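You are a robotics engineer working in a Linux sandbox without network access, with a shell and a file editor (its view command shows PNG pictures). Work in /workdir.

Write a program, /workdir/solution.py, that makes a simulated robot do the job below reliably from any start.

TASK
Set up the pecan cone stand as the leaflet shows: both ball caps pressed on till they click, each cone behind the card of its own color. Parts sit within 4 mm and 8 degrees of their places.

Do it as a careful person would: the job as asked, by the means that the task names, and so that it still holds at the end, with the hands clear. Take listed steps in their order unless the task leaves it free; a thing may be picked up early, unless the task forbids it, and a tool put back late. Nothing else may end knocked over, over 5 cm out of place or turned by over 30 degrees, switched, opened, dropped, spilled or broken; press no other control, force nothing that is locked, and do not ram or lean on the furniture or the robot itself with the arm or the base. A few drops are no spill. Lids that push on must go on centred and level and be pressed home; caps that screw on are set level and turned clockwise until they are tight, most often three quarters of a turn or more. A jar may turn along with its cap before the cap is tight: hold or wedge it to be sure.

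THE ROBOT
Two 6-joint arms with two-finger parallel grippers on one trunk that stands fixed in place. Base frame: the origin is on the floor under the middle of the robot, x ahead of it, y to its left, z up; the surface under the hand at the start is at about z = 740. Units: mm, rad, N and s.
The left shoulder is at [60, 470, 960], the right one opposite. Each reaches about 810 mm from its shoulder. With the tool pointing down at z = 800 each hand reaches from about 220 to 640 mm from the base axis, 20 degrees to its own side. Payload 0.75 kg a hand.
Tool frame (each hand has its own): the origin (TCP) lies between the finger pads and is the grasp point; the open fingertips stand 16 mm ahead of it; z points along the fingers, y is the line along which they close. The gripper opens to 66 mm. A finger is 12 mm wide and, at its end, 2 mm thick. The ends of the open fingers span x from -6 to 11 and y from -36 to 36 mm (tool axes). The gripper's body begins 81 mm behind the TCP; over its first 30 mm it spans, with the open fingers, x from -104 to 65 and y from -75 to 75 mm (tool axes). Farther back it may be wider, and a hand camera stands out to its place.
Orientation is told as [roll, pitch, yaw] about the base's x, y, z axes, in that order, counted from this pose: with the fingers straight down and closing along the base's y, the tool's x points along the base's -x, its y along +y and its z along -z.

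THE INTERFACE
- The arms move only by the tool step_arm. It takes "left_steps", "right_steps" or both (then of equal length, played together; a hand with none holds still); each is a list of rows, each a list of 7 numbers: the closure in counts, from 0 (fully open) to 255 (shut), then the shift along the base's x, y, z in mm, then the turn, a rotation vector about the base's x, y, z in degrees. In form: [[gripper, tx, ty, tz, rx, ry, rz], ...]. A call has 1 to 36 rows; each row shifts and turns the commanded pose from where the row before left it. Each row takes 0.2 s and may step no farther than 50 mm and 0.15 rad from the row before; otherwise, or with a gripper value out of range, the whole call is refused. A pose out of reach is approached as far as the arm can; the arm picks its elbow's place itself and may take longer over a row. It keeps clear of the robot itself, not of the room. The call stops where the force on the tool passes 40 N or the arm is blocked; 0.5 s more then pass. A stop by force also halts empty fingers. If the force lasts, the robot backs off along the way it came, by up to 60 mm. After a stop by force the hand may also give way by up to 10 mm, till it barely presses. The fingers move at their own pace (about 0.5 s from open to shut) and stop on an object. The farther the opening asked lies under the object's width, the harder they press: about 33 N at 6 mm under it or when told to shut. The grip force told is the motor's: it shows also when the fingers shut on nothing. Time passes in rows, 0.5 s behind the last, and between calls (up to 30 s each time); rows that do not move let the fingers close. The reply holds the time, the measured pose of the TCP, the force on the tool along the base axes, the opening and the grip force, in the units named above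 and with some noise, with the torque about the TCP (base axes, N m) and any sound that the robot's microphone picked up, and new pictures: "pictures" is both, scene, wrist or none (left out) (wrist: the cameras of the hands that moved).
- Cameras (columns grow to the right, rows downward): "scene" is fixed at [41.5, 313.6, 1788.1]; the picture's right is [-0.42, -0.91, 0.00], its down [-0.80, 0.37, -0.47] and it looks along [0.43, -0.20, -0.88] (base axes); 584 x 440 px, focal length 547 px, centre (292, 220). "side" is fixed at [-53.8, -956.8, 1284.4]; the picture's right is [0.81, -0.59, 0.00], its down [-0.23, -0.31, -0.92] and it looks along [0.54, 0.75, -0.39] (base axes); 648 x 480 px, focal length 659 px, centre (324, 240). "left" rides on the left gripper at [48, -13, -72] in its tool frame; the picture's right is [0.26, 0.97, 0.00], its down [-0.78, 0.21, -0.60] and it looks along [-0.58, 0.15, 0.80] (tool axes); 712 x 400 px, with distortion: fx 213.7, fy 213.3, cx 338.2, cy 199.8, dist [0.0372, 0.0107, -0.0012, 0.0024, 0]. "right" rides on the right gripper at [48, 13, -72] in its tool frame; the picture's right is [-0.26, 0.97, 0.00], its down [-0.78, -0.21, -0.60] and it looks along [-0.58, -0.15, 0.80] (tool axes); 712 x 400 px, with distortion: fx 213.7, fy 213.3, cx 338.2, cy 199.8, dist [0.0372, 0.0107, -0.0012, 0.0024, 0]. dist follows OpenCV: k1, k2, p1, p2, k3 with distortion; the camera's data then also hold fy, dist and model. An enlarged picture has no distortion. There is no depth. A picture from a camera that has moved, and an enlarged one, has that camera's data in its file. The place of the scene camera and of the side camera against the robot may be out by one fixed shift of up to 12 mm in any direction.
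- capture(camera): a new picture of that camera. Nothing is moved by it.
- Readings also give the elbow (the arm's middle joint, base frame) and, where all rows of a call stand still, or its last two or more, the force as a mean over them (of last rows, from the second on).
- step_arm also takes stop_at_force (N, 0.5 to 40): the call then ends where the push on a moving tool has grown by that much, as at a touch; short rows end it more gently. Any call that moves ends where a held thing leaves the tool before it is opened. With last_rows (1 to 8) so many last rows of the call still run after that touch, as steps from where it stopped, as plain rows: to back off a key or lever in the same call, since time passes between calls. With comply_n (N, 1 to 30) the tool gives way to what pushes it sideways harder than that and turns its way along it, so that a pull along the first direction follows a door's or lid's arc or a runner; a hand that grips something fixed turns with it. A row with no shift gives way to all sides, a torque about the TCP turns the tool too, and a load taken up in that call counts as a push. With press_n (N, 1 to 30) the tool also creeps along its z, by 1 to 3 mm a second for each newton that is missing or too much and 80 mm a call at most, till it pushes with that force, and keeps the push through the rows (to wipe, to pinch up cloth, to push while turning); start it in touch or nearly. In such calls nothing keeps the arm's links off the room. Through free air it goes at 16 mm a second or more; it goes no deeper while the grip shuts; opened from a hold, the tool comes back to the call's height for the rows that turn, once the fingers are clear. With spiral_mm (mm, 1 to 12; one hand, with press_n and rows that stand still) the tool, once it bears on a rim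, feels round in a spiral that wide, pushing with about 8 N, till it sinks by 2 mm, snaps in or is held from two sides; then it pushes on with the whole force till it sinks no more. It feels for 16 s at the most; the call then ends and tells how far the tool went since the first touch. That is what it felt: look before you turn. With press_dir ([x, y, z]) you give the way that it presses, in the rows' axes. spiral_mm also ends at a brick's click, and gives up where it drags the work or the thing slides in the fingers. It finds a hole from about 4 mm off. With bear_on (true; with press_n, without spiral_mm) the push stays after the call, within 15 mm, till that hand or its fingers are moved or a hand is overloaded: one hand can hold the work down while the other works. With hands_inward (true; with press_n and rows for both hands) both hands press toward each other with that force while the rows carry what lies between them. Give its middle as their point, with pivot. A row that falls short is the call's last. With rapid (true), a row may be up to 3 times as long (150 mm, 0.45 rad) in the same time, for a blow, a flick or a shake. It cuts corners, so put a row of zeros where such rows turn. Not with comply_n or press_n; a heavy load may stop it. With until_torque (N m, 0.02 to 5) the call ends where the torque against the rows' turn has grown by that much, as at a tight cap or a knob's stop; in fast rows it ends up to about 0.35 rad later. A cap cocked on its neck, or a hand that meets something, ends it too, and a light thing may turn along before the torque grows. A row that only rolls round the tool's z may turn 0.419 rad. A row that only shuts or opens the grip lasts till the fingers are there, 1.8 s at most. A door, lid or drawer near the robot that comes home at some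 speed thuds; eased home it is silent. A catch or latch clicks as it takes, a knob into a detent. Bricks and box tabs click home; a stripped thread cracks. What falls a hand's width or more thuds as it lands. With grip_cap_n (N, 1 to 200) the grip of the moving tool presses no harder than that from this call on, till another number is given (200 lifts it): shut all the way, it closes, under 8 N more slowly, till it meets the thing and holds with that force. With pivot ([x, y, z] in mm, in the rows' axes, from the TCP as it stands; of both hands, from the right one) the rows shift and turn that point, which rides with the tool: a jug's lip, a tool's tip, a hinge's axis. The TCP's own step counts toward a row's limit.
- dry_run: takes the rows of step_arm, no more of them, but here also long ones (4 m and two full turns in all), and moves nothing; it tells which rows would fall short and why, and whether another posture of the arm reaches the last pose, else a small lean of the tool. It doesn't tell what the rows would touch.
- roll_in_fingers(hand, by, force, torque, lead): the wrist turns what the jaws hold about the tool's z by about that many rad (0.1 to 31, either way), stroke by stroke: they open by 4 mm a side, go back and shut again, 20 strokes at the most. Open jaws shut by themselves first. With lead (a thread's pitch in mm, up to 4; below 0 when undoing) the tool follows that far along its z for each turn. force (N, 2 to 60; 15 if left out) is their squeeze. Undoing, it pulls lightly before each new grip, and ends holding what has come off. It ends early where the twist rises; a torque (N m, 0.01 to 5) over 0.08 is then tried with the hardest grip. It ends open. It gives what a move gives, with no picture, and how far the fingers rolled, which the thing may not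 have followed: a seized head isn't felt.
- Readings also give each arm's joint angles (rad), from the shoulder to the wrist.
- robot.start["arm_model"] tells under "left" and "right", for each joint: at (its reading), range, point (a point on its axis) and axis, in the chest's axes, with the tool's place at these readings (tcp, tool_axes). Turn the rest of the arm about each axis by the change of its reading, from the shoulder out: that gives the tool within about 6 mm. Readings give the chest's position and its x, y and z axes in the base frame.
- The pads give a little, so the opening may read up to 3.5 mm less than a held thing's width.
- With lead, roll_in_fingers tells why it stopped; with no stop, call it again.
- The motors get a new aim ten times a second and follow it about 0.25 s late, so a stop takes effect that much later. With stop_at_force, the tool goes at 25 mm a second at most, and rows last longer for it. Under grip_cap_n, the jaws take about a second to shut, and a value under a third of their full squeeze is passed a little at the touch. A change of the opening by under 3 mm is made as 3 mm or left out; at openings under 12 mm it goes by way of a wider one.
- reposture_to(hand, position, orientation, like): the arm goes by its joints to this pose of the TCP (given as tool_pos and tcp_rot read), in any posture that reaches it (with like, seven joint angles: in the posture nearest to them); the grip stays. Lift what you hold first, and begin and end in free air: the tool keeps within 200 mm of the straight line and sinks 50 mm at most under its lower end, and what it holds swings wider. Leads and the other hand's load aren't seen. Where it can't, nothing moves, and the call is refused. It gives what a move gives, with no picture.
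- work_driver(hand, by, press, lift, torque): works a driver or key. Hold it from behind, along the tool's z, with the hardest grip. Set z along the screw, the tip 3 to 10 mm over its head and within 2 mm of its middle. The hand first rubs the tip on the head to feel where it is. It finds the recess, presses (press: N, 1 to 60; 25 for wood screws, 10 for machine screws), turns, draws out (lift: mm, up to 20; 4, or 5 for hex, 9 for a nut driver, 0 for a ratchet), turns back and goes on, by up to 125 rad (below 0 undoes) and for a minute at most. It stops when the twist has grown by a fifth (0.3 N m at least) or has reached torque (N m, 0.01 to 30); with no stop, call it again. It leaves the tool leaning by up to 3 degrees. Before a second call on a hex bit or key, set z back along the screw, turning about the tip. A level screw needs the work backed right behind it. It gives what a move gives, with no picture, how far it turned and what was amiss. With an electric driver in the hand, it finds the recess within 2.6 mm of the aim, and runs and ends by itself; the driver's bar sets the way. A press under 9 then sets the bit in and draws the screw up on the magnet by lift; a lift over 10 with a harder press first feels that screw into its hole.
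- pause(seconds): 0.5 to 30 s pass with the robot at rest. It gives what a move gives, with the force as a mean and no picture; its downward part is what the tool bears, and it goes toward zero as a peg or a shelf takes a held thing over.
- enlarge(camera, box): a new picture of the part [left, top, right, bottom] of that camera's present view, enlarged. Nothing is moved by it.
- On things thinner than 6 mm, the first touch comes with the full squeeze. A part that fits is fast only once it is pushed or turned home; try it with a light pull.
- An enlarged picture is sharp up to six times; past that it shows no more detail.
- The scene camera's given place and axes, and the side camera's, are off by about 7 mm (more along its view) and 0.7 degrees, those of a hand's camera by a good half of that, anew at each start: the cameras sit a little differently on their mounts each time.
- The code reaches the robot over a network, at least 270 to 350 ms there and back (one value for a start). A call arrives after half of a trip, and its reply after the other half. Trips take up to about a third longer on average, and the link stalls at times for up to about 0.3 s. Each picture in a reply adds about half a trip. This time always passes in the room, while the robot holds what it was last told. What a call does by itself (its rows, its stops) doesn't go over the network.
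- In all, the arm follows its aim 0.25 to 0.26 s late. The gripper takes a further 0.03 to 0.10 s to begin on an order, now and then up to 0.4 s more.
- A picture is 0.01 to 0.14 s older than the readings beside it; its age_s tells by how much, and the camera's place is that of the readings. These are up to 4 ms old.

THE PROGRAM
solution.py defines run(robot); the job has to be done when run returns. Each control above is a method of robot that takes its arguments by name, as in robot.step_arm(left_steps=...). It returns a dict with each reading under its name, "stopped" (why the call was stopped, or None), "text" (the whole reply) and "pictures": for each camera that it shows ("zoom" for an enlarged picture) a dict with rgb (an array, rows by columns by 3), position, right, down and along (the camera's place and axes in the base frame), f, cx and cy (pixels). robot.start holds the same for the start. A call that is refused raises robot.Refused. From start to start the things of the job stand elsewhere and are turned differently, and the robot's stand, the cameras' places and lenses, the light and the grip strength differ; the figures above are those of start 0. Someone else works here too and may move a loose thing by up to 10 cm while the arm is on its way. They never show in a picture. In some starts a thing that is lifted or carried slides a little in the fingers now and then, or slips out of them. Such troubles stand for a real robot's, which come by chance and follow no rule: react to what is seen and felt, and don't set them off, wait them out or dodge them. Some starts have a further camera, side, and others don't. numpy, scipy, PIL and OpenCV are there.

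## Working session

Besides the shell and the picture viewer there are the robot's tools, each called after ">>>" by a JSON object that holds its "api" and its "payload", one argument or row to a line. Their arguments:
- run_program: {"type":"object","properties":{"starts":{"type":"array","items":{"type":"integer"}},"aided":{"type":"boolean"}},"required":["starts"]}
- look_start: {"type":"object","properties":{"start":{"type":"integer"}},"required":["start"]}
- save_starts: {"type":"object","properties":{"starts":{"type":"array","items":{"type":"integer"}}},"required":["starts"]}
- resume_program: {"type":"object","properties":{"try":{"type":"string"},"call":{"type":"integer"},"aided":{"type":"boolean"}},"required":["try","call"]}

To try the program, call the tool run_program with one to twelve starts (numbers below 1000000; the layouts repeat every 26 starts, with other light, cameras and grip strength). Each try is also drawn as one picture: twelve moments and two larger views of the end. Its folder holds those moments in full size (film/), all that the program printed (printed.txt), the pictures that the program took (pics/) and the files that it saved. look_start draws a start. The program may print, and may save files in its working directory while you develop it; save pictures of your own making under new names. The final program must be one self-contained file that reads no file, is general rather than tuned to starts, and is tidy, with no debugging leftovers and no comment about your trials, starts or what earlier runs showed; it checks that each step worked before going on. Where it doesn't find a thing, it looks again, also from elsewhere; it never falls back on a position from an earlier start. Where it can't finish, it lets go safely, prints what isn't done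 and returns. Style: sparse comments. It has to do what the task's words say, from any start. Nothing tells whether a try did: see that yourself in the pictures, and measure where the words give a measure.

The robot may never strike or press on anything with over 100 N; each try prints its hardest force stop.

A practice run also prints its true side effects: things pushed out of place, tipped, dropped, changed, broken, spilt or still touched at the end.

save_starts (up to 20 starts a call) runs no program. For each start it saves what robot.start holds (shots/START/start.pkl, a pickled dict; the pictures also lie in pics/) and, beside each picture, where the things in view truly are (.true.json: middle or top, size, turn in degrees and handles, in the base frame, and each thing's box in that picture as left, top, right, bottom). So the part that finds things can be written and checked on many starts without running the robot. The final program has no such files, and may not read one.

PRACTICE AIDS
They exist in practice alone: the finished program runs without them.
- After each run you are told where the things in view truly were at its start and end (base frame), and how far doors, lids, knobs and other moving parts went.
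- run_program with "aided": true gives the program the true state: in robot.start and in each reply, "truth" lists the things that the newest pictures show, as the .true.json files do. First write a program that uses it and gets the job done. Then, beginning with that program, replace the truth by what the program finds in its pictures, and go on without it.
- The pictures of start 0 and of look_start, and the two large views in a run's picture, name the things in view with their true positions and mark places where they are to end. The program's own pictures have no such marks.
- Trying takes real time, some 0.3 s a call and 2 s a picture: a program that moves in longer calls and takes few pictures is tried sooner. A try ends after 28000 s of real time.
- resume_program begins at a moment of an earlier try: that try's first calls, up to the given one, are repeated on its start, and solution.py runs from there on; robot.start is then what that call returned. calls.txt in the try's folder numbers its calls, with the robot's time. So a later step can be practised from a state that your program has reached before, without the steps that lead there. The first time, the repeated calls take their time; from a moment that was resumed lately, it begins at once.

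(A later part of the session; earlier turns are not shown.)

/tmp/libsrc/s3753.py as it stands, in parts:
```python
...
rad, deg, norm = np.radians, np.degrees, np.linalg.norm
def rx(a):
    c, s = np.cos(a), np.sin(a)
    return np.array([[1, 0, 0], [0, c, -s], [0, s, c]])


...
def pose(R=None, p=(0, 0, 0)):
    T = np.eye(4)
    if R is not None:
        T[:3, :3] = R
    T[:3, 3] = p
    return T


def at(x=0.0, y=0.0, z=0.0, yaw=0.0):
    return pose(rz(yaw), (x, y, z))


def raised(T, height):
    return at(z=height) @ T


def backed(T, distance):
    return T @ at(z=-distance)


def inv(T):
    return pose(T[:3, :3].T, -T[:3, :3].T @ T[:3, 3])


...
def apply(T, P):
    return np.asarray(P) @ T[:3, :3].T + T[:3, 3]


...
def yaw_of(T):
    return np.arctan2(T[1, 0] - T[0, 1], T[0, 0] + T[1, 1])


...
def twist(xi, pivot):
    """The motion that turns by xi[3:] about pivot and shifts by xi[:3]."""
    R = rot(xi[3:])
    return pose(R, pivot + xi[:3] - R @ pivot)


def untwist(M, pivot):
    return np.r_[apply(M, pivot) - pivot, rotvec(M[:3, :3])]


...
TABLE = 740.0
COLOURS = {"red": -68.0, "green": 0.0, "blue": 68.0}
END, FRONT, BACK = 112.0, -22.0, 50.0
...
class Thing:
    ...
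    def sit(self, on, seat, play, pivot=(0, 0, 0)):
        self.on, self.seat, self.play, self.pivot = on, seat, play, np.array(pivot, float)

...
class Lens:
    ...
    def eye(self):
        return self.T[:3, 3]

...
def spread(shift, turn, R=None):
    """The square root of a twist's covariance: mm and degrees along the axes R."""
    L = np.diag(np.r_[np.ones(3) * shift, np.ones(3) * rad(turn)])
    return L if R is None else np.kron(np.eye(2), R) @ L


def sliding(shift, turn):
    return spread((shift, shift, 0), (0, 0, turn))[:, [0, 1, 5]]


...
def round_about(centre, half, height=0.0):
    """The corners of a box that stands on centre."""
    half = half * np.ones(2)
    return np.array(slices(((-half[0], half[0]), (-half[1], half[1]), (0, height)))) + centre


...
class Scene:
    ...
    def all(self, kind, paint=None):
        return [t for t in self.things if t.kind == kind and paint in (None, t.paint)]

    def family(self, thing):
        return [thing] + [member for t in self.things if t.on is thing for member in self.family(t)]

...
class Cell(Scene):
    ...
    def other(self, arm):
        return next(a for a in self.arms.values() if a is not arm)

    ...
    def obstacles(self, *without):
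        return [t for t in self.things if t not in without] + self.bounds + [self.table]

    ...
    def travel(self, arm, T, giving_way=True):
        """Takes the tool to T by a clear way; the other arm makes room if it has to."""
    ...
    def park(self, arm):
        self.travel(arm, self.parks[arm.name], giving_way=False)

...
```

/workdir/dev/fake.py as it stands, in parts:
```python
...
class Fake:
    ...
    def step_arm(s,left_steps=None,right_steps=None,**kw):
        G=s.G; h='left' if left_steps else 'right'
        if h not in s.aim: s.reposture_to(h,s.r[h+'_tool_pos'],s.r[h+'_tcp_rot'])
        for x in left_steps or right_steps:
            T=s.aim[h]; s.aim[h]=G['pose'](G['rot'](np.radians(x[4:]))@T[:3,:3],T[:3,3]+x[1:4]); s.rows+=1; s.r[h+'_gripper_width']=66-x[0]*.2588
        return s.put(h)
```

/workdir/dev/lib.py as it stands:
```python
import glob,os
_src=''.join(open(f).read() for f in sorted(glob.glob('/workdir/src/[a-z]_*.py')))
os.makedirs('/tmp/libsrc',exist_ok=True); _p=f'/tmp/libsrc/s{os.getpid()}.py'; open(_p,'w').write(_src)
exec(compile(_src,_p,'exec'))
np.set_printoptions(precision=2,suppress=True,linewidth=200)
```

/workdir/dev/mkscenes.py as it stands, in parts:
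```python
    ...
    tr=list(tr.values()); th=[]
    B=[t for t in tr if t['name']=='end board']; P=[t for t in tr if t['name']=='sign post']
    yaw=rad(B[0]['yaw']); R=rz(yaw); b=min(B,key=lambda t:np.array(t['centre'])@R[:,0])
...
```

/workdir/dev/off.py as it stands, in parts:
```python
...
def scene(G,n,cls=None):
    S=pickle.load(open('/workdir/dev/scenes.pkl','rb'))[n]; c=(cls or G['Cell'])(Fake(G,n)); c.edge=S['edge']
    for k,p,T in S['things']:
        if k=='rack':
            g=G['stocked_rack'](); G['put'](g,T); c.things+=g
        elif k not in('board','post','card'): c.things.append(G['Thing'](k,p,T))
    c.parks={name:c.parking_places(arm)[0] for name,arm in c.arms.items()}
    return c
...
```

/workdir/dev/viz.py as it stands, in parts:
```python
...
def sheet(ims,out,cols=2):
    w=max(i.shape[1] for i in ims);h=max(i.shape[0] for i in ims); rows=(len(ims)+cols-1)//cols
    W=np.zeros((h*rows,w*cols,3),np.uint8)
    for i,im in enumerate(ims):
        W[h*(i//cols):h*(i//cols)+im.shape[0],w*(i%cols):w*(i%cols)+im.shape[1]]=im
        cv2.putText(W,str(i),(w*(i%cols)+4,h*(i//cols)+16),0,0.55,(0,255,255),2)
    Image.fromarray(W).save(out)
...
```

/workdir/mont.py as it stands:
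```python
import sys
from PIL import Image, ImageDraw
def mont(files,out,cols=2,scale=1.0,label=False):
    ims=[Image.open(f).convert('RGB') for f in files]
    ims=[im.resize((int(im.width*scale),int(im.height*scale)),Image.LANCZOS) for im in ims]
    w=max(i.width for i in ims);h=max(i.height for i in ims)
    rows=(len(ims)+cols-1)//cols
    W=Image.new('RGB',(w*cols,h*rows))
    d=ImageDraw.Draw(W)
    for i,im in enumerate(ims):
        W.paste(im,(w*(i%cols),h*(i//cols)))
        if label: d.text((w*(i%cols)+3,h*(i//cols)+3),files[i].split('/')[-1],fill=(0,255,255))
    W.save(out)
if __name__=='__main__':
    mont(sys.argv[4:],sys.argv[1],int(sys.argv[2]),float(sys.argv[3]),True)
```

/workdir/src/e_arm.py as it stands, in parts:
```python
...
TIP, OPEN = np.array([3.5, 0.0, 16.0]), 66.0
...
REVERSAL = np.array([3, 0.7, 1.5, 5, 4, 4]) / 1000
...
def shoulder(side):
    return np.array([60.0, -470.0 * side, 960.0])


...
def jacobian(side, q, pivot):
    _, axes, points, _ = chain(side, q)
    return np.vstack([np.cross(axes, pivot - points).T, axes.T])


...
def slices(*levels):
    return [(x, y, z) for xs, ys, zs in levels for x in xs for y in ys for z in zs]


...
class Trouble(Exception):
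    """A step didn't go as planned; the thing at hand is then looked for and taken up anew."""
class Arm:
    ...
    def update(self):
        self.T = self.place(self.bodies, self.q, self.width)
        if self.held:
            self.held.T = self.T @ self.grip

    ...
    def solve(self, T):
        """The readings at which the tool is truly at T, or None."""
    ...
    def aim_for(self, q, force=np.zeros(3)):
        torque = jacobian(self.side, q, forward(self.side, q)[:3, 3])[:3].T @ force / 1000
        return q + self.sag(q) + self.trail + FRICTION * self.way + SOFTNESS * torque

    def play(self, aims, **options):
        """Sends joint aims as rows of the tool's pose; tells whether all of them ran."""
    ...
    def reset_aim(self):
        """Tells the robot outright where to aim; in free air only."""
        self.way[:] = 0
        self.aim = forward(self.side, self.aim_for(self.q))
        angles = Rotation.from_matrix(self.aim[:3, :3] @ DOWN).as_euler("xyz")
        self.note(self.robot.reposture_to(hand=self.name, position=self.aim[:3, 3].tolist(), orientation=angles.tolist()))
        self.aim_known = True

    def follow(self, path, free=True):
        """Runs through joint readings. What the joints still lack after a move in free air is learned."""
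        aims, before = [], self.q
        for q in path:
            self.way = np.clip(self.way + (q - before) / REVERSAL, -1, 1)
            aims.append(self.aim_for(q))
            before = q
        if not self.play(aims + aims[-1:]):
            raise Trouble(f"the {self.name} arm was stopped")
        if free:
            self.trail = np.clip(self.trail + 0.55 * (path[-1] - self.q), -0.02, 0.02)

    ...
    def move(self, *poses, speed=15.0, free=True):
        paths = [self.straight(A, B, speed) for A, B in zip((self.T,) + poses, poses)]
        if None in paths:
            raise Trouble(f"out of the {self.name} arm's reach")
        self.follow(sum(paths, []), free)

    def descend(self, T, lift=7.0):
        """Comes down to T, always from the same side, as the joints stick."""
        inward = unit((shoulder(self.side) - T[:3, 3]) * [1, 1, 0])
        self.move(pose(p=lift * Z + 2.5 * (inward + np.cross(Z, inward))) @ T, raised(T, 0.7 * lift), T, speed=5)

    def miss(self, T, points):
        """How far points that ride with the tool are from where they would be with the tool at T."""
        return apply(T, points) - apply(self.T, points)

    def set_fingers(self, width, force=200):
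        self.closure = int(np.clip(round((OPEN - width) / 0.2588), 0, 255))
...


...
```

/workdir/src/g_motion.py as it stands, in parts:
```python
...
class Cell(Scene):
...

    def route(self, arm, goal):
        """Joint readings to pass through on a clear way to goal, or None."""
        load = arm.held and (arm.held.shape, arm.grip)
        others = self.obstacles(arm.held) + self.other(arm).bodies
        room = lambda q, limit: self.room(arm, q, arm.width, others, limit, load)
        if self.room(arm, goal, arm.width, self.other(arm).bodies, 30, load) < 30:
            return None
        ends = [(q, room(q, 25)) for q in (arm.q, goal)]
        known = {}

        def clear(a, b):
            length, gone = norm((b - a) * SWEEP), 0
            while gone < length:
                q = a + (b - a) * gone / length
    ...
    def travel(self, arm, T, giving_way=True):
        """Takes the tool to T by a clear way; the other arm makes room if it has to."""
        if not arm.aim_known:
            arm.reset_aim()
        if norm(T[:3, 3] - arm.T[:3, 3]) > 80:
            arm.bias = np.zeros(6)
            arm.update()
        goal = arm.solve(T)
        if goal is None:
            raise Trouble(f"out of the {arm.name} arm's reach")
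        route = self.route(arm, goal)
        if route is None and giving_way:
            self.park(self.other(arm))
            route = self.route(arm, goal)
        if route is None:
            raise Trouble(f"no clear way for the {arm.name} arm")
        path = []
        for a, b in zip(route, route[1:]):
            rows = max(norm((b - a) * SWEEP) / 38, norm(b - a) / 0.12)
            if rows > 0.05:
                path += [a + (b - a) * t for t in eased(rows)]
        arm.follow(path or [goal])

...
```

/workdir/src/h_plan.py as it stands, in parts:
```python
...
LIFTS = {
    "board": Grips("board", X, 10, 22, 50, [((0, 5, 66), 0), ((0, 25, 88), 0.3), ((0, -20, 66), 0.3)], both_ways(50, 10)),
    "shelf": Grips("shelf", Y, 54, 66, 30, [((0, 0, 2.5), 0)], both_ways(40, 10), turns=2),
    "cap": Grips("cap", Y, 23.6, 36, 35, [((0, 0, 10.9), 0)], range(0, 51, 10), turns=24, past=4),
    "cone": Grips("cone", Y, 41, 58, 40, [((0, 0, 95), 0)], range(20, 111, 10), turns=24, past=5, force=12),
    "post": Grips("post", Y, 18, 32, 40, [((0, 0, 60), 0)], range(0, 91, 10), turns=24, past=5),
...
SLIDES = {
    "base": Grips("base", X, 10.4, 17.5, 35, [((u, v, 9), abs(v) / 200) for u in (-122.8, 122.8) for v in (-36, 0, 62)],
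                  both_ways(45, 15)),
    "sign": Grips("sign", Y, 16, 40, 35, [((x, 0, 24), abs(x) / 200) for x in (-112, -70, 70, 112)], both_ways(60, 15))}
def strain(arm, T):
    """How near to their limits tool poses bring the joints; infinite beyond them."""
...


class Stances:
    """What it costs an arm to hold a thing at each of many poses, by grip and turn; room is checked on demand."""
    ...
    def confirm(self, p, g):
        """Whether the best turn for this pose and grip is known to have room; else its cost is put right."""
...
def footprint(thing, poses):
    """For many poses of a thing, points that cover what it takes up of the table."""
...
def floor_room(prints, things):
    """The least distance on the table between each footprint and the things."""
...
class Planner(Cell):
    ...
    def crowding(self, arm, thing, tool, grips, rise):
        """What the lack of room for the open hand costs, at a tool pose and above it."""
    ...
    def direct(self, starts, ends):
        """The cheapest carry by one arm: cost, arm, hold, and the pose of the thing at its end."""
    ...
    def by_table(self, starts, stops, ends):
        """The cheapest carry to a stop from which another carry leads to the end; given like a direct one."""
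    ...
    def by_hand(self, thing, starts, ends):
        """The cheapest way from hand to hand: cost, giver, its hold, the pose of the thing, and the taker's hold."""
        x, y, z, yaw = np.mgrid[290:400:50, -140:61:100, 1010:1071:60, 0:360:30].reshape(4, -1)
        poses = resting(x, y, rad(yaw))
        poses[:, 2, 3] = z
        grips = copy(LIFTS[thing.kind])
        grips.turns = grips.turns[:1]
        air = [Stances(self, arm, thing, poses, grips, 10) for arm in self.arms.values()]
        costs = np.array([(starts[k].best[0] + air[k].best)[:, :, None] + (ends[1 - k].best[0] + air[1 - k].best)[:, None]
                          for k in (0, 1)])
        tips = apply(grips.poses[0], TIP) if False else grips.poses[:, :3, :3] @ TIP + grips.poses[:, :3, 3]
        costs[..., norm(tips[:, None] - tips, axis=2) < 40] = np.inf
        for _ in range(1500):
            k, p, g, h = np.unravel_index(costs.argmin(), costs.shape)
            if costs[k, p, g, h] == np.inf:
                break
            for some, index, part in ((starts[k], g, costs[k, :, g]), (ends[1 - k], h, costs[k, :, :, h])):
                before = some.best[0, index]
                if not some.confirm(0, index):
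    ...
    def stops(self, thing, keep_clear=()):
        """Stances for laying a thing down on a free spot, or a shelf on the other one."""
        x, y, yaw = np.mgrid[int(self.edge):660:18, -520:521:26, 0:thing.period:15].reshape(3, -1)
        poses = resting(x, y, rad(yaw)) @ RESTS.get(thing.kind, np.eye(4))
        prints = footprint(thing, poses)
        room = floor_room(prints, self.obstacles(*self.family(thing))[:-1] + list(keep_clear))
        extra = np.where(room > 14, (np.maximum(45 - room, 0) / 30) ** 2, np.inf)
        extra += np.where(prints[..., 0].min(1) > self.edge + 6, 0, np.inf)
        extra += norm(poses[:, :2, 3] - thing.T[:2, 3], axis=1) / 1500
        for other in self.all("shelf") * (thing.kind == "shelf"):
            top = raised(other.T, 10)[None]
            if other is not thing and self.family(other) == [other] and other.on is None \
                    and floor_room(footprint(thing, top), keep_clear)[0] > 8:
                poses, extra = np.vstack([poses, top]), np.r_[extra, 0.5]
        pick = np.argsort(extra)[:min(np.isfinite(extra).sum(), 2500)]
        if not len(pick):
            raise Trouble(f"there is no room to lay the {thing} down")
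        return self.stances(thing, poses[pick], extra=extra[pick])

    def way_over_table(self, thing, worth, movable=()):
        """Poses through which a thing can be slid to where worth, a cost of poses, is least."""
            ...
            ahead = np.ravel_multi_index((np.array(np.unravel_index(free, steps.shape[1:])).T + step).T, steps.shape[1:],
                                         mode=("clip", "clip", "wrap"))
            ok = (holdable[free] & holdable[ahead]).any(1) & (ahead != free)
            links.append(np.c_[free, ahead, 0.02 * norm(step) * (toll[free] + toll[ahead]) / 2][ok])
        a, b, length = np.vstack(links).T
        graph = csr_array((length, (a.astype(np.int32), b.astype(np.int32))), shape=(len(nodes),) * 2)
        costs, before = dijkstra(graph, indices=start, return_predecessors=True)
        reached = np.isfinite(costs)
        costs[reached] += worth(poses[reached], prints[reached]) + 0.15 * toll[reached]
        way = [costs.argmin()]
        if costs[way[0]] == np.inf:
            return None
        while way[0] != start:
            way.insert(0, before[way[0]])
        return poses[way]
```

```bash
cd /workdir; python3 - <<'E'
import re
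p='src/e_arm.py'; s=open(p).read()
s=s.replace('''    def follow(self, path, free=True):
        """Runs through joint readings. What the joints still lack after a move in free air is learned."""
        aims, before = [], self.q
        for q in path:
            self.way = np.clip(self.way + (q - before) / REVERSAL, -1, 1)
            aims.append(self.aim_for(q))
''','''    def follow(self, path, free=True):
        """Runs through joint readings. What the joints still lack after a move in free air is learned."""
        if not self.aim_known and free:
            self.reset_aim()
        aims, before = [], self.q
        for q in path:
            self.way = np.clip(self.way + (q - before) / REVERSAL, -1, 1)
            aims.append(self.aim_for(q))
''')
s=s.replace('''    def miss(self, T, points):''','''    def push(self, *forces):
        """Bears down where the tool stands, with one force (N) after the other."""
        self.way = np.sign(np.linalg.solve(jacobian(self.side, self.q, self.T[:3, 3]), -np.eye(6)[2])) * [0, 1, 1, 0, 0, 0]
        if not self.play([self.aim_for(self.q, -force * Z) for force in forces]):
            raise Trouble(f"the {self.name} arm was stopped")

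    def hold(self, thing, grip):
        """Takes it that the thing sits in the fingers at grip, but may have slid along the pads."""
        self.held, self.grip, tool = thing, grip, inv(grip)
        thing.sit(self, grip, spread((1.0, 0.4, 1.0), (0.7, 1.5, 0.5), tool[:3, :3]), apply(tool, TIP))
        self.update()

    def miss(self, T, points):''')
open(p,'w').write(s)
p='src/h_plan.py'; s=open(p).read()
s=s.replace("apply(grips.poses[0], TIP) if False else ","")
s=s.replace('''        costs[reached] += worth(poses[reached], prints[reached]) + 0.15 * toll[reached]
''','''        costs[reached] += worth(poses[reached]) + 0.15 * toll[reached]
        costs[start] -= 0.3
''')
open(p,'w').write(s)
E
cat > src/i_skill.py <<'E'


# ---------------------------------------------------------------- handling

def surroundings(thing, margin):
    P = apply(thing.T, np.vstack(thing.shape.corners))
    return np.array(slices(np.c_[P.min(0) - margin, P.max(0) + margin]))


class Handler(Planner):
    """Takes things up, passes them on, slides them and lays them down."""

    def sight(self, cameras, P, focus):
        for thing, sure in zip(focus, self.look(cameras, P, focus)):
            if sure < 0.45:
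                raise Trouble(f"the {thing} isn't to be seen where it should be")

    def line_up(self, arm, target, points, tolerance, look):
        """Brings points that ride with the tool over their places; look puts the target right."""
        moved = np.inf
        for attempt in range(9):
            if moved > 2.5:
                look(attempt == 0)
            miss = arm.miss(target(), points)
            if norm(miss[:, :2], axis=1).max() < tolerance * (1 + 0.15 * attempt) and abs(miss[:, 2]).max() < 2.5:
                return
            moved = norm(miss, axis=1).max()
            arm.descend(target())

    def grasp(self, arm, thing, hold, grips, opening=None):
        arm.set_fingers(opening or grips.opening)
        above = lambda: raised(thing.T @ hold, grips.rise)
        self.travel(arm, above())
        P = np.vstack([round_about(apply(thing.T @ hold, TIP), 65), round_about(thing.middle, 65)])
        self.line_up(arm, above, [TIP], 1.0, lambda first: self.sight([arm.name], P, {thing: 5 if first else 2}))
        arm.move(thing.T @ hold, speed=8, free=False)
        self.shut_on(arm, thing, hold, grips)

    def shut_on(self, arm, thing, hold, grips):
        slip = untwist(inv(arm.T) @ thing.T @ hold, TIP) * [1, 0, 1, 0, 1, 0]
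        arm.set_fingers(0, grips.force)
        if not -4.5 < arm.width - grips.width < 3:
            raise Trouble(f"the fingers missed the {thing}")
        arm.hold(thing, twist(slip, TIP) @ inv(hold))

    def take(self, arm, thing, hold):
        grips = LIFTS[thing.kind]
        self.grasp(arm, thing, hold, grips)
        arm.move(raised(arm.T, 13), speed=4, free=False)
        arm.move(raised(arm.T, grips.rise - 10), speed=10)
        if arm.width < grips.width - 6:
            raise Trouble(f"the {thing} slipped out")

    def let_go(self, arm, grips):
        arm.held = None
        arm.set_fingers(grips.opening)
        arm.move(raised(arm.T, grips.rise), speed=10, free=False)

    def turn_for(self, arm, T, rise):
        """Of the turns that leave the held thing looking the same, takes the one that suits the arm best at T."""
        grips = copy(LIFTS[arm.held.kind])
        grips.poses, grips.costs = inv(arm.grip)[None], np.zeros(1)
        stances = Stances(self, arm, arm.held, [T], grips, max(rise, grips.rise))
        while not stances.confirm(0, 0):
            if stances.best[0, 0] == np.inf:
                raise Trouble(f"the {arm.held} sits awkwardly in the fingers")
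        arm.hold(arm.held, inv(stances.hold(0, 0)))

    def watch_held(self, arm, P, first, others=()):
        self.sight([arm.name, *self.fixed], P, {arm.held: 3 if first else 1, **{t: 4 if first else 1 for t in others}})

    def lay(self, arm, T):
        thing = arm.held
        self.turn_for(arm, T, 0)
        tool = lambda height: raised(T, height) @ inv(arm.grip)
        self.travel(arm, tool(25))
        P = surroundings(Thing(thing.kind, T=T), 35)
        self.line_up(arm, lambda: tool(12), [TIP], 2.0, lambda first: self.watch_held(arm, P, first))
        arm.move(tool(-2), speed=4, free=False)
        thing.T, thing.on = T, None
        for under in self.all(thing.kind):
            if norm(T[:3, 3] - raised(under.T, 10)[:3, 3]) < 6:
                thing.sit(under, inv(under.T) @ raised(at(*T[:2, 3], TABLE, yaw_of(T)), 10), sliding(1.5, 0.8))
        self.let_go(arm, LIFTS[thing.kind])
        self.sight([arm.name], P, {thing: 5})

    def hand_over(self, giver, T, holds):
        """Takes the held thing to T, where the other hand takes it over."""
        thing, taker, grips = giver.held, self.other(giver), LIFTS[giver.held.kind]
        given, taken = holds
        turn = min(grips.turns, key=lambda turn: norm(turn @ inv(giver.grip) - given))
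        giver.hold(thing, giver.grip @ inv(turn))
        self.travel(giver, T @ inv(giver.grip))
        taker.set_fingers(grips.opening)
        before = lambda: backed(thing.T @ taken, 45)
        self.travel(taker, before(), giving_way=False)
        P = round_about(thing.middle, 130)
        self.line_up(taker, before, [TIP], 1.5, lambda first: self.sight([taker.name, giver.name], P, {thing: 3}))
        taker.move(thing.T @ taken, speed=8)
        self.shut_on(taker, thing, taken, grips)
        giver.held = None
        giver.set_fingers(grips.opening)
        giver.move(backed(giver.T, 60), speed=12)
        self.park(giver)

    def slide(self, thing, way):
        """Slides a thing along as much of the way as one hold allows."""
        grips = SLIDES[thing.kind]
        options = [Stances(self, arm, thing, way, grips, grips.rise) for arm in self.arms.values()]
        while True:
            costs = np.array([stances.best for stances in options])
            lasting = np.isfinite(costs.cumsum(1))
            gains = np.where(lasting, 1 - 0.25 * np.minimum(costs, 3), 0).sum(1)
            k, g = np.unravel_index(gains.argmax(), gains.shape)
            count = lasting[k, :, g].sum()
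            if count < 2:
                raise Trouble(f"there is no hold to slide the {thing} by")
            if all(options[k].confirm(p, g) for p in range(count)):
                break
        arm = options[k].arm
        self.grasp(arm, thing, grips.poses[g], grips)
        lead = np.zeros(6)
        for first in range(1, count, 3):
            part = way[first:min(first + 3, count)]
            arm.move(*(twist(lead, T[:3, 3]) @ T @ inv(arm.grip) for T in part), speed=8, free=False)
            self.set_level(arm, thing)
            lead = np.clip(0.5 * lead + 0.7 * untwist(part[-1] @ inv(thing.T), thing.T[:3, 3]), -LEAD, LEAD)
        arm.move(arm.T, free=False)
        arm.held, thing.on = None, None
        self.let_go(arm, grips)
        self.sight([arm.name, "scene"], surroundings(thing, 20), {thing: 5})

    def set_level(self, arm, thing):
        """Looks where a thing has got to that is held but lies on the table."""
        thing.T, thing.on, arm.held = at(*thing.T[:2, 3], TABLE, yaw_of(thing.T)), None, None
        self.sight([arm.name, "scene"], surroundings(thing, 20), {thing: 10})
        arm.hold(thing, inv(arm.T) @ thing.T)

    def swing(self, thing):
        """Turns a thing that lies too far across the arms' way to be held, by shutting the fingers on it askew."""
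        grips = SLIDES[thing.kind]
        for skew in rad([15, -15, 25, -25, 35, -35]):
            swung = np.array([twist(np.r_[0, 0, 0, skew * Z], apply(thing.T @ hold, TIP)) @ thing.T for hold in grips.poses])
            room = floor_room(footprint(thing, swung), self.obstacles(thing)[:-1])
            for arm in self.arms.values():
                costs = strain(arm, swung @ grips.poses) + grips.costs
                for g in np.argsort(costs):
                    tool = swung[g] @ grips.poses[g]
                    if costs[g] < 2 and room[g] > 10 and self.crowding(arm, thing, tool, grips, grips.rise) < np.inf:
                        self.grasp(arm, thing, inv(thing.T) @ tool, grips, OPEN)
                        arm.hold(thing, inv(grips.poses[g]))
                        self.set_level(arm, thing)
                        thing.on = None
                        return self.let_go(arm, grips)
        raise Trouble(f"the {thing} is out of reach")


LEAD = np.array([7, 7, 0, 0, 0, rad(5)])
E
cat > src/j_job.py <<'E'


# ---------------------------------------------------------------- the job

# for each kind: how deep it goes onto or into its place, how well it has to be lined up, and its play when there
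FITS = {"board": (10, 0.4, spread((0.4, 0.5, 0.3), (0.2, 0.6, 0.3))),
        "shelf": (22, 0.7, spread((0.8, 0.5, 0.4), (0.3, 0.2, 0.3))),
        "cap": (12, 0.6, spread((0.8, 0.6, 1.0), 0.1)),
        "cone": (73, 2.0, spread((0.8, 0.8, 1.0), (2.0, 2.0, 0.1))),
        "post": (12, 0.6, spread((0.8, 0.6, 0.5), (0.6, 0.6, 0.1))),
        "sign": (14, 0.7, spread((1.2, 0.8, 0.5), (1.0, 0.2, 0.4))),
        "card": (10, 0.35, spread((0.4, 0.4, 0.7), (2.5, 0.5, 0.5)))}


class Place:
    """Where a part belongs: on a point of one or two parts that are put up before it."""

    def __init__(self, name, kind, paint, *bearers):
        self.name, self.kind, self.paint, self.bearers, self.thing = name, kind, paint, bearers, None
        self.seat = at(*np.mean([apply(place.seat, point) for place, point in bearers], 0)) if bearers else np.eye(4)

    def goal(self):
        points = [apply(place.thing.T, point) for place, point in self.bearers]
        along = points[1] - points[0] if len(points) == 2 else self.bearers[0][0].thing.T[:3, 0]
        return at(*np.mean(points, 0), np.arctan2(along[1], along[0]))


def leaflet_steps():
    """The base, and the places in the order of the leaflet."""
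    base, ends = Place("base", "base", None), (("left", -END), ("right", END))
    rows = [(paint, COLOURS[paint]) for paint in ("blue", "green", "red")]
    boards = [Place(f"{end} end board", "board", None, (base, (u, 14, 6))) for end, u in ends]
    on_boards = lambda name, kind, point: [Place(f"{end} {name}", kind, None, (board, point))
                                           for (end, _), board in zip(ends, boards)]
    front = Place("front shelf", "shelf", None, *((board, (0, -36, 82)) for board in boards))
    back = Place("back shelf", "shelf", None, *((board, (0, 36, 110)) for board in boards))
    caps, posts = on_boards("ball cap", "cap", (0, -36, 92)), on_boards("sign post", "post", (0, 36, 120))
    cones = lambda row, shelf: [Place(f"{paint} {row} cone", "cone", paint, (shelf, (u, 0, -63))) for paint, u in rows]
    sign = Place("sign", "sign", None, *((post, (0, 0, 71)) for post in posts))
    cards = [Place(f"{paint} card", "card", paint, (base, (u, -72, 6))) for paint, u in rows]
    return base, [*boards, front, back, *caps, *cones("back", back), *posts, sign, *cones("front", front), *cards]


class Job(Handler):
    def __init__(self, robot):
        super().__init__(robot)
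        self.ground, self.places = leaflet_steps()

    @property
    def base(self):
        return self.ground.thing

    def loose(self, kind=None, paint=None):
        """The parts that aren't put up yet and have nothing lying on them."""
        return [t for t in self.things if t.kind in LIFTS and kind in (None, t.kind) and paint in (None, t.paint)
                and t.on is not self.base and self.family(t) == [t]]

    def site_cost(self, poses):
        """How hard it would be to put the stand up with its base at each of the poses."""
        rack = self.all("rack")[0]
        near = min(self.arms.values(), key=lambda arm: norm(shoulder(arm.side) - rack.middle))
        overhang = self.edge - footprint(self.base, poses)[..., 0].min(1)
        costs = np.where((overhang < 55) & (poses[:, 0, 3] < 480), np.maximum(overhang, 0) / 60, np.inf)
        for place in self.places:
            if place.kind in ("board", "card", "shelf", "sign") and np.isfinite(costs).any():
                arm, grips, ok = near if place.kind in ("board", "card") else self.other(near), LIFTS[place.kind], costs < 9
                costs[ok] += Stances(self, arm, None, poses[ok] @ place.seat, grips, grips.rise).best.min(1)
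                costs[~ok] = np.inf
        return costs

    def bring_base(self):
        """Does the next move that gets the base to where both arms can work on it; tells whether it is there."""
        movable = [t for t in self.things if t.kind in ("shelf", "cap", "cone")]
        way = self.way_over_table(self.base, self.site_cost, movable)
        if way is None:
            raise Trouble("there is no way to get the base within reach")
        if len(way) == 1:
            return True
        prints = footprint(self.base, way[1:])
        blocking = [t for t in movable if floor_room(prints, [t]).min() < 10]
        if not blocking:
            self.slide(self.base, way)
            return False
        plans = []
        for thing in [self.family(t)[-1] for t in blocking]:
            place = next(p for p in self.places if p.kind == thing.kind and p.paint in (None, thing.paint))
            stops = self.stops(thing, [Thing("base", T=T) for T in way])
            plans.append((*self.by_table(self.stances(thing, [thing.T]), stops, self.stances(thing, [way[-1] @ place.seat])), thing))
        cost, arm, hold, stop, thing = min(plans, key=lambda plan: plan[0])
        if cost == np.inf:
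            raise Trouble(f"the {thing} can't be got out of the way of the base")
        self.take(arm, thing, hold)
        self.lay(arm, stop)
        return False

    def fill(self, place):
        """Does the next move that gets a part to its place; tells whether it is there."""
        rise = FITS[place.kind][0] + 8
        options = [(t, self.stances(t, [t.T]), self.stances(t, [self.release_pose(place)], rise))
                   for t in self.loose(place.kind, place.paint)]
        if not options:
            raise Trouble(f"there is no part for the {place.name}")
        cost, arm, hold, _, thing = min(((*self.direct(starts, ends), t) for t, starts, ends in options), key=lambda p: p[0])
        if cost < np.inf:
            self.take(arm, thing, hold)
            return self.put_up(arm, place)
        for thing, starts, ends in options:
            cost, arm, hold, meeting, holds = self.by_hand(thing, starts, ends)
            if cost < np.inf:
                self.take(arm, thing, hold)
                self.hand_over(arm, meeting, holds)
                return self.put_up(self.other(arm), place)
        for thing, starts, ends in options:
            cost, arm, hold, stop = self.by_table(starts, self.stops(thing), ends)
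            if cost < np.inf:
                self.take(arm, thing, hold)
                self.lay(arm, stop)
                return False
        if place.kind not in SLIDES:
            raise Trouble(f"the {thing} can't be got to its place")
        worth = lambda poses: 3 * np.min([some.best.min(1) for some in self.stances(thing, poses)], 0)
        way = self.way_over_table(thing, worth)
        if way is None or len(way) == 1:
            self.swing(thing)
        else:
            self.slide(thing, way)
        return False

    def release_pose(self, place):
        """Where a part is let go. A card is leant forward, as the cones leave no room for the hand above it."""
        if place.kind == "card":
            return place.goal() @ at(z=10) @ pose(rx(rad(12))) @ at(z=-3.5)
        return place.goal()

    def put_up(self, arm, place):
        thing, (depth, tolerance, play) = arm.held, FITS[place.kind]
        depth = 3.5 if place.kind == "card" else depth
        self.turn_for(arm, self.release_pose(place), depth + 8)
        tool = lambda height: raised(self.release_pose(place), height) @ inv(arm.grip)
        self.travel(arm, tool(depth + 15))
        bearers = [bearer.thing for bearer, _ in place.bearers]
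        P = surroundings(Thing(thing.kind, T=raised(place.goal(), depth / 2)), 30)
        half = thing.shape.box_half * 0.9 * (thing.shape.box_half > 25) * [1, 1, 0]
        ends = lambda: apply(arm.grip, [half, -half])
        look = lambda first: self.watch_held(arm, P, first, [self.base])
        for attempt in range(6):
            self.line_up(arm, lambda: tool(depth + 4), ends(), tolerance, look)
            arm.move(tool(max(depth - 8, -2)), speed=2.5, free=False)
            look(False)
            if -arm.miss(tool(depth), ends())[:, 2].min() < -2.5:
                break
            arm.move(raised(arm.T, 6), speed=4, free=False)
        else:
            raise Trouble(f"the {thing} doesn't go in")
        arm.move(tool(-2), speed=6, free=False)
        arm.push(*[4] * 3)
        if place.kind == "cap":
            for force in (10, 16, 22, 28):
                arm.push(*[force] * 4)
                if "click" in arm.heard:
                    break
        arm.push(0, 0)
        thing.T = place.goal()
        thing.sit(self.base, place.seat, play, (0, 0, depth))
        self.let_go(arm, LIFTS[thing.kind])
        self.sight([arm.name, *self.fixed], P, {thing: 3})
        place.thing = thing
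        return True

    def assemble(self):
        self.survey()
        self.ground.thing = self.all("base")[0]
        while not self.bring_base():
            pass
        for place in self.places:
            while not self.fill(place):
                pass
        for arm in self.arms.values():
            self.park(arm)
E
cat > dev/dry.py <<'E'
"""dry.py layouts.. : the whole job on the kinematic fake"""
import sys,time,traceback; sys.path.insert(0,'/workdir/dev')
from lib import *; from off import *; from viz import sheet
import fake
class Dry(Job):
    def look(s,cameras,P,focus): s.pics+=len(cameras); return [1]*len(focus)
    def survey(s): pass
    def glance(s,*a,**k): pass
    def shut_on(s,arm,thing,hold,grips):
        s.robot.stop[arm.name]=grips.width; super().shut_on(arm,thing,hold,grips)
    def note(s,m): s.log.append(m)
    def grasp(s,arm,thing,hold,grips,*a):
        s.note(f'{arm.name[0].upper()}:{thing.kind}{deg(np.arccos(-(thing.T@hold)[2,2])):.0f}'); super().grasp(arm,thing,hold,grips,*a)
    def lay(s,arm,T): s.note(f'lay({T[0,3]:.0f},{T[1,3]:.0f},{T[2,3]-TABLE:.0f})'); super().lay(arm,T)
    def hand_over(s,*a): s.note('hand'); super().hand_over(*a)
    def swing(s,*a): s.note('swing'); super().swing(*a)
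    def slide(s,thing,way):
        s.ims.append(top(s,f'{s.n} slide',[Thing(thing.kind,T=T) for T in way[1::2]])); super().slide(thing,way); s.note(f'slid({thing.T[0,3]:.0f},{thing.T[1,3]:.0f},{deg(yaw_of(thing.T)):.0f})')
    def put_up(s,arm,place):
        r=super().put_up(arm,place); s.note(f'>{deg(np.arccos(-arm.T[2,2])):.0f}'); return r
ims=[]
for n in map(int,sys.argv[1:]):
    t0=time.time(); c=scene(globals(),n,Dry); c.log=[]; c.ims=[]; c.n=n; c.pics=0
    try:
        for a in c.arms.values(): c.park(a)
        c.assemble(); res='ok'
    except Trouble as e: res='TROUBLE '+str(e)
    except Exception: res=traceback.format_exc()
    print(n,res,f'{time.time()-t0:.0f}s calls {c.robot.n} rows {c.robot.rows} pics {c.pics}\n  ',' '.join(c.log),flush=True); ims+=c.ims+[top(c,f'{n} end')]
sheet(ims,f'/tmp/dry{sys.argv[1]}.png',4)
E
python3 - <<'E'
p='/workdir/dev/fake.py'; s=open(p).read()
s=s.replace("s.n=0\n","s.n=0; s.stop={'left':0,'right':0}\n").replace("=66-x[0]*.2588","=66-x[0]*.2588 if x[0]<255 else s.stop[h]").replace("text=''","text='click'")
open(p,'w').write(s)
E
export OMP_NUM_THREADS=1; timeout 500 python3 dev/dry.py 0 1 & timeout 500 python3 dev/dry.py 4 3; wait
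```

```text
4 TROUBLE the shelf can't be got to its place 31s calls 115 rows 1045 pics 88
   L:shelf10 lay(321,338,0) R:shelf40 lay(357,-286,0) L:base30 slid(436,75,1) L:base0 slid(421,52,-9) R:board20 >20 R:board50 >51 L:shelf10 >10
0 TROUBLE no clear way for the left arm 35s calls 253 rows 2289 pics 236
   L:shelf10 lay(321,364,0) L:shelf10 lay(519,494,0) L:base15 slid(411,22,-5) R:board10 >10 R:board40 >40 L:shelf10 >10 L:shelf0 >0 R:cap0 >2 R:cap30 >27 L:cone19 >59 L:cone19 >59 L:cone19 >60 R:post20 >20 R:post50 >50 R:sign0 hand
3 TROUBLE no clear way for the left arm 20s calls 27 rows 246 pics 12
   L:shelf10 lay(271,338,0) L:shelf10 lay(469,520,0)
1 TROUBLE no clear way for the left arm 21s calls 26 rows 233 pics 15
   L:shelf10 lay(271,338,0) L:shelf10 lay(469,520,0)
```

```bash
cd /workdir; python3 - <<'E'
p='src/h_plan.py'; s=open(p).read()
s=s.replace("np.mgrid[int(self.edge):660:18, -520:521:26, 0:thing.period:15]","np.mgrid[int(self.edge):660:18, -440:441:22, 0:thing.period:15]")
s=s.replace("np.r_[extra, 0.5]","np.r_[extra, 0]")
open(p,'w').write(s)
E
export OMP_NUM_THREADS=1; timeout 500 python3 dev/dry.py 0 1 & timeout 500 python3 dev/dry.py 4 3; wait; python3 mont.py /tmp/a.png 1 1 /tmp/dry0.png /tmp/dry4.png
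```

```text
0 TROUBLE no clear way for the left arm 44s calls 255 rows 2298 pics 239
   L:shelf10 lay(321,374,0) L:shelf10 lay(321,374,10) L:base15 slid(409,24,-5) R:board10 >10 R:board40 >40 L:shelf10 >10 L:shelf10 >10 R:cap0 >2 R:cap30 >27 L:cone19 >59 L:cone19 >59 L:cone19 >60 R:post20 >20 R:post50 >50 R:sign0 hand
4 TROUBLE no clear way for the left arm 57s calls 287 rows 2594 pics 251
   L:shelf10 lay(321,330,0) L:shelf10 lay(321,330,10) L:base30 slid(435,75,1) L:base0 slid(421,52,-9) R:board20 >20 R:board50 >51 L:shelf10 >10 L:shelf10 >10 R:cap10 >8 R:cap40 >37 L:cone19 >59 L:cone19 >60 L:cone19 >60 R:post30 >30 R:post60 >60 swing R:sign45 R:sign30 slid(620,-347,43) R:sign31 hand
1 TROUBLE no clear way for the left arm 52s calls 279 rows 2568 pics 257
   L:shelf10 lay(271,352,0) L:shelf10 lay(271,352,10) L:base0 slid(394,35,-10) R:board10 >10 R:board40 >40 L:shelf10 >10 L:shelf10 >11 R:cap0 >2 R:cap20 >17 L:cone29 >50 L:cone29 >51 L:cone29 >51 R:post30 >30 R:post50 >50 swing R:sign45 R:sign45 slid(753,-294,0) R:sign30 hand
3 TROUBLE no clear way for the right arm 45s calls 264 rows 2487 pics 236
   L:shelf10 lay(271,330,0) L:shelf10 lay(271,330,10) L:base30 slid(521,53,-109) L:base15 slid(385,18,-19) R:board10 >10 R:board30 >30 L:shelf10 >10 L:shelf10 >10 R:cap0 >2 R:cap20 >18 L:cone29 >50 L:cone29 >50 L:cone29 >51 R:post30 >30 R:post40 >40 R:sign30 hand
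```

View /tmp/a.png

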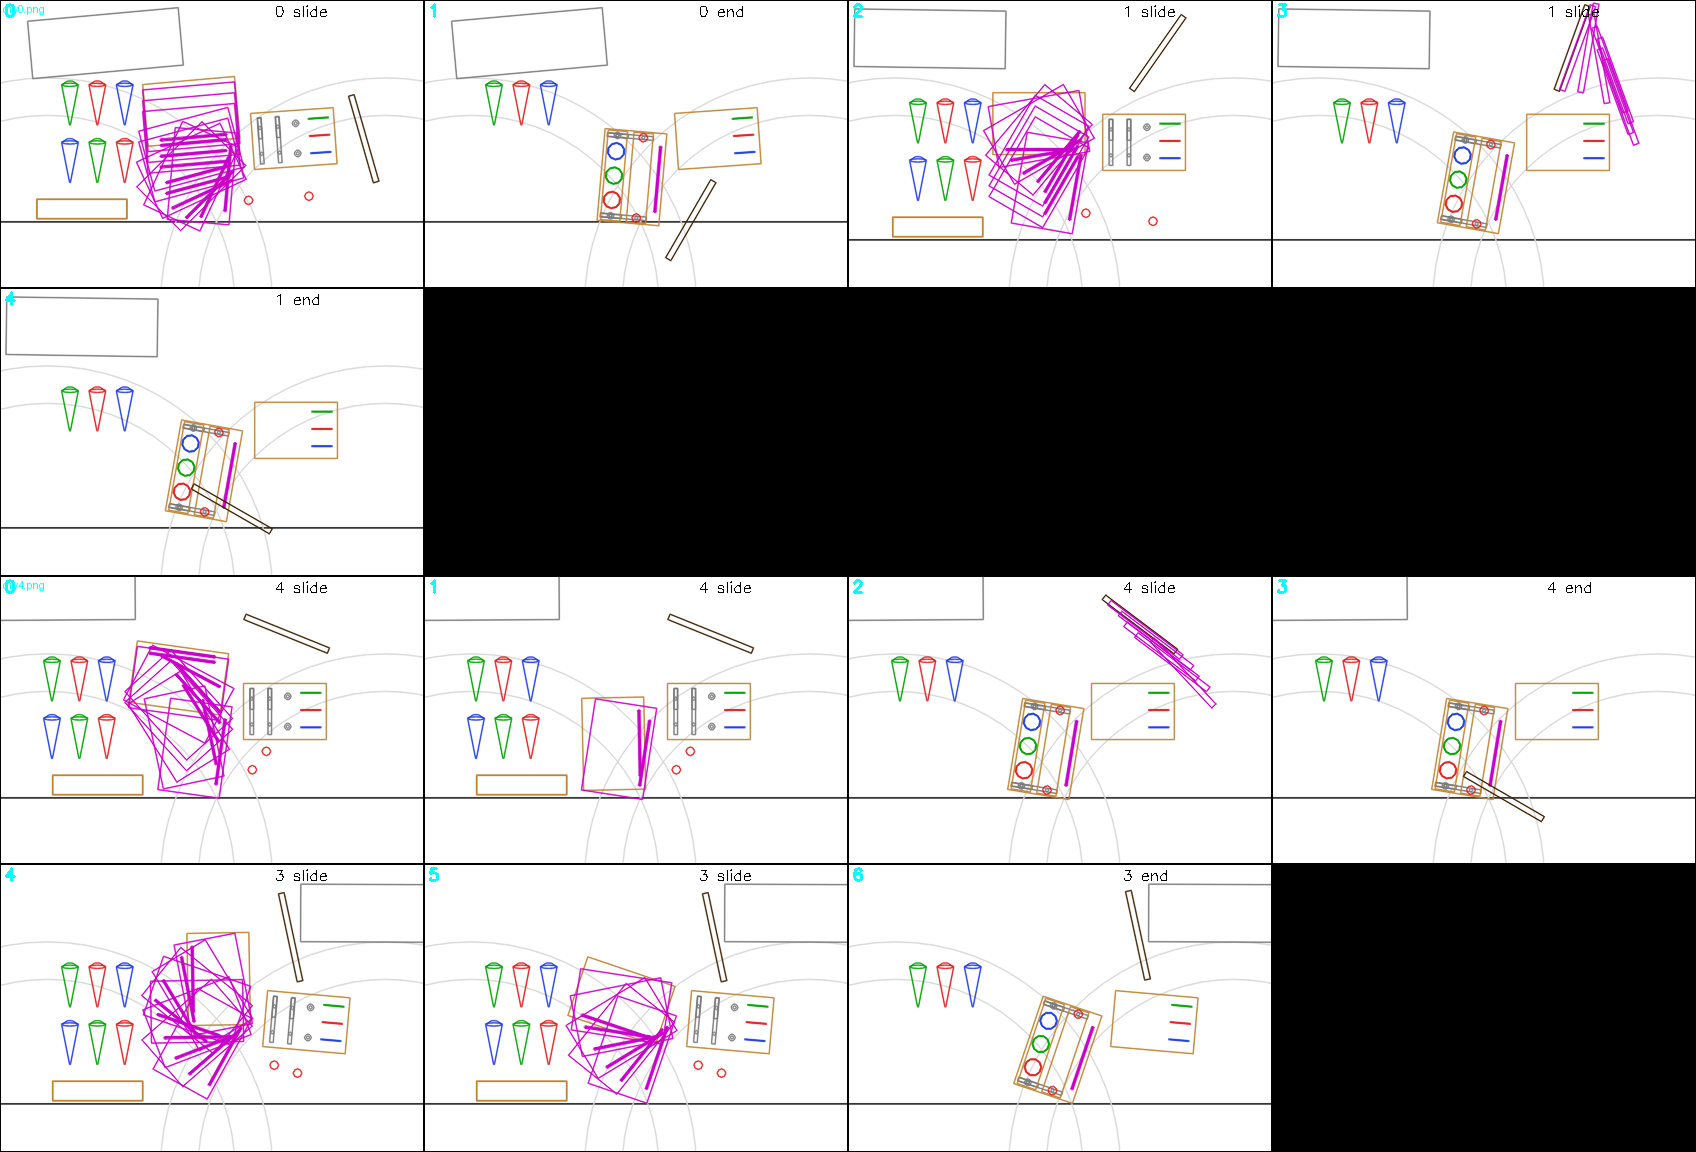

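```bash
cd /workdir; python3 - <<'E'
p='src/g_motion.py'; s=open(p).read()
s=s.replace('''    def route(self, arm, goal):
        """Joint readings to pass through on a clear way to goal, or None."""''','''    def route(self, arm, goal, apart):
        """Joint readings to pass through on a clear way to goal, or None; there the arms are so far apart."""''')
s=s.replace("self.other(arm).bodies, 30, load) < 30:","self.other(arm).bodies, apart, load) < apart:")
s=s.replace("route = self.route(arm, goal)\n        if route is None and","route = self.route(arm, goal, 30 if giving_way else 2)\n        if route is None and")
s=s.replace("route = self.route(arm, goal)\n","route = self.route(arm, goal, 2)\n")
open(p,'w').write(s)
E
export OMP_NUM_THREADS=1; (timeout 570 python3 dev/dry.py 0 1 2 3 4 5 > /tmp/d0.txt & timeout 570 python3 dev/dry.py 7 9 11 15 20 25 > /tmp/d1.txt; wait); cat /tmp/d0.txt /tmp/d1.txt
```

```text
0 ok 53s calls 434 rows 3968 pics 411
   L:shelf10 lay(321,374,0) L:shelf10 lay(321,374,10) L:base15 slid(409,24,-5) R:board10 >10 R:board40 >40 L:shelf10 >10 L:shelf10 >10 R:cap0 >2 R:cap30 >27 L:cone19 >59 L:cone19 >59 L:cone19 >60 R:post20 >20 R:post50 >50 R:sign0 hand >45 L:cone21 lay(535,272,1) L:cone29 >50 L:cone11 lay(553,404,1) L:cone39 >40 L:cone11 lay(553,338,1) L:cone59 >21 R:card10 >16 R:card10 >15 R:card20 >23
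1 ok 55s calls 425 rows 3972 pics 388
   L:shelf10 lay(271,352,0) L:shelf10 lay(271,352,10) L:base0 slid(394,35,-10) R:board10 >10 R:board40 >40 L:shelf10 >10 L:shelf10 >11 R:cap0 >2 R:cap20 >17 L:cone29 >50 L:cone29 >51 L:cone29 >51 R:post30 >30 R:post50 >50 swing R:sign45 R:sign45 slid(753,-294,0) R:sign30 hand >29 L:cone1 lay(509,258,1) L:cone29 >49 L:cone9 >69 L:cone1 >80 R:card10 >16 R:card10 >16 R:card20 >24
2 ok 44s calls 379 rows 3529 pics 357
   L:shelf10 lay(271,330,0) L:shelf10 lay(271,330,10) L:base15 slid(403,22,-21) R:board20 >20 R:board30 >30 L:shelf10 >10 L:shelf10 >10 R:cap0 >2 R:cap20 >17 L:cone29 >50 L:cone29 >50 L:cone29 >50 R:post30 >30 R:post40 >40 R:sign45 hand >14 L:cone1 >79 L:cone17 >69 L:cone1 >80 R:card20 >23 R:card10 >16 R:card20 >23
3 TROUBLE no clear way for the right arm 44s calls 264 rows 2487 pics 236
   L:shelf10 lay(271,330,0) L:shelf10 lay(271,330,10) L:base30 slid(521,53,-109) L:base15 slid(385,18,-19) R:board10 >10 R:board30 >30 L:shelf10 >10 L:shelf10 >10 R:cap0 >2 R:cap20 >18 L:cone29 >50 L:cone29 >50 L:cone29 >51 R:post30 >30 R:post40 >40 R:sign30 hand
4 ok 55s calls 469 rows 4333 pics 429
   L:shelf10 lay(321,330,0) L:shelf10 lay(321,330,10) L:base30 slid(435,75,1) L:base0 slid(421,52,-9) R:board20 >20 R:board50 >51 L:shelf10 >10 L:shelf10 >10 R:cap10 >8 R:cap40 >37 L:cone19 >59 L:cone19 >60 L:cone19 >60 R:post30 >30 R:post60 >60 swing R:sign45 R:sign30 slid(620,-347,43) R:sign31 hand >29 L:cone11 lay(553,316,1) L:cone29 >49 L:cone11 lay(543,460,1) L:cone49 >30 L:cone11 lay(561,416,1) L:cone59 >20 R:card10 >16 R:card10 >15 R:card20 >24
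5 TROUBLE no clear way for the left arm 24s calls 93 rows 902 pics 70
   L:shelf10 lay(271,286,0) L:shelf10 lay(271,286,10) L:base15 slid(393,35,-8) R:board10 >10 R:board40 >40 L:shelf10
7 ok 61s calls 416 rows 3749 pics 391
   L:shelf10 lay(271,352,0) L:shelf10 lay(271,352,10) L:base15 slid(415,66,-4) L:base15 slid(383,17,-14) R:board10 >10 R:board30 >30 L:shelf10 >10 L:shelf10 >10 R:cap0 >2 R:cap20 >18 L:cone29 >50 L:cone29 >51 L:cone29 >51 R:post20 >19 R:post40 >40 swing R:sign30 R:sign30 hand >29 L:cone1 lay(509,258,1) L:cone29 >50 L:cone9 >69 L:cone1 >80 R:card10 >16 R:card10 >16 R:card20 >24
9 ok 55s calls 405 rows 3809 pics 362
   L:shelf10 lay(271,330,0) L:shelf10 lay(271,330,10) L:base15 slid(389,25,-23) R:board20 >20 R:board30 >30 L:shelf10 >10 L:shelf10 >10 R:cap0 >2 R:cap20 >18 L:cone29 >50 L:cone29 >51 L:cone29 >51 R:post30 >30 R:post40 >40 swing R:sign45 R:sign45 slid(743,-244,178) R:sign30 hand >29 L:cone1 >80 L:cone1 >79 L:cone1 >80 R:card20 >23 R:card10 >16 R:card20 >24
11 ok 61s calls 421 rows 3967 pics 397
   L:shelf10 lay(271,352,0) R:shelf10 lay(271,-198,0) L:base30 slid(485,64,-98) L:base0 slid(381,29,-18) R:board10 >10 R:board30 >30 L:shelf10 >10 L:shelf40 >40 R:cap0 >2 R:cap20 >17 L:cone29 >50 L:cone29 >50 L:cone29 >51 R:post30 >30 R:post40 >40 swing R:sign45 R:sign30 slid(623,-356,-147) R:sign31 hand >30 L:cone1 >79 L:cone9 >69 L:cone1 >80 R:card20 >23 R:card10 >16 R:card20 >23
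15 TROUBLE there is no part for the right ball cap 27s calls 137 rows 1304 pics 121
   L:shelf10 lay(275,286,0) L:shelf10 lay(275,286,10) L:base15 slid(371,-1,-8) R:board10 >10 R:board30 >30 L:shelf10 >10 L:shelf10 >10 R:cap0 >2
20 TROUBLE no clear way for the right arm 52s calls 377 rows 3487 pics 352
   L:shelf10 lay(271,308,0) L:shelf10 lay(271,308,10) L:base15 slid(396,4,-35) R:board20 >20 R:board20 >20 L:shelf10 >10 L:shelf10 >10 R:cap0 >2 R:cap10 >8 L:cone29 >50 L:cone29 >50 L:cone29 >50 R:post30 >30 R:post30 >30 swing R:sign45 R:sign30 slid(694,-381,-124) R:sign30 hand >29 L:cone1 >80 L:cone9 >71 L:cone1 >80 R:card20 >23 R:card10
25 ok 50s calls 412 rows 3924 pics 374
   L:shelf10 lay(271,330,0) R:shelf10 lay(289,-220,0) L:base15 slid(389,12,-25) R:board10 >10 R:board20 >20 L:shelf10 >10 R:shelf0 lay(271,-198,0) L:shelf40 >40 R:cap0 >2 R:cap10 >8 L:cone29 >50 L:cone29 >51 L:cone29 >51 R:post30 >30 R:post40 >40 R:sign45 hand >14 L:cone1 >80 L:cone9 >70 L:cone1 >80 R:card20 >23 R:card10 >16 R:card20 >23
```

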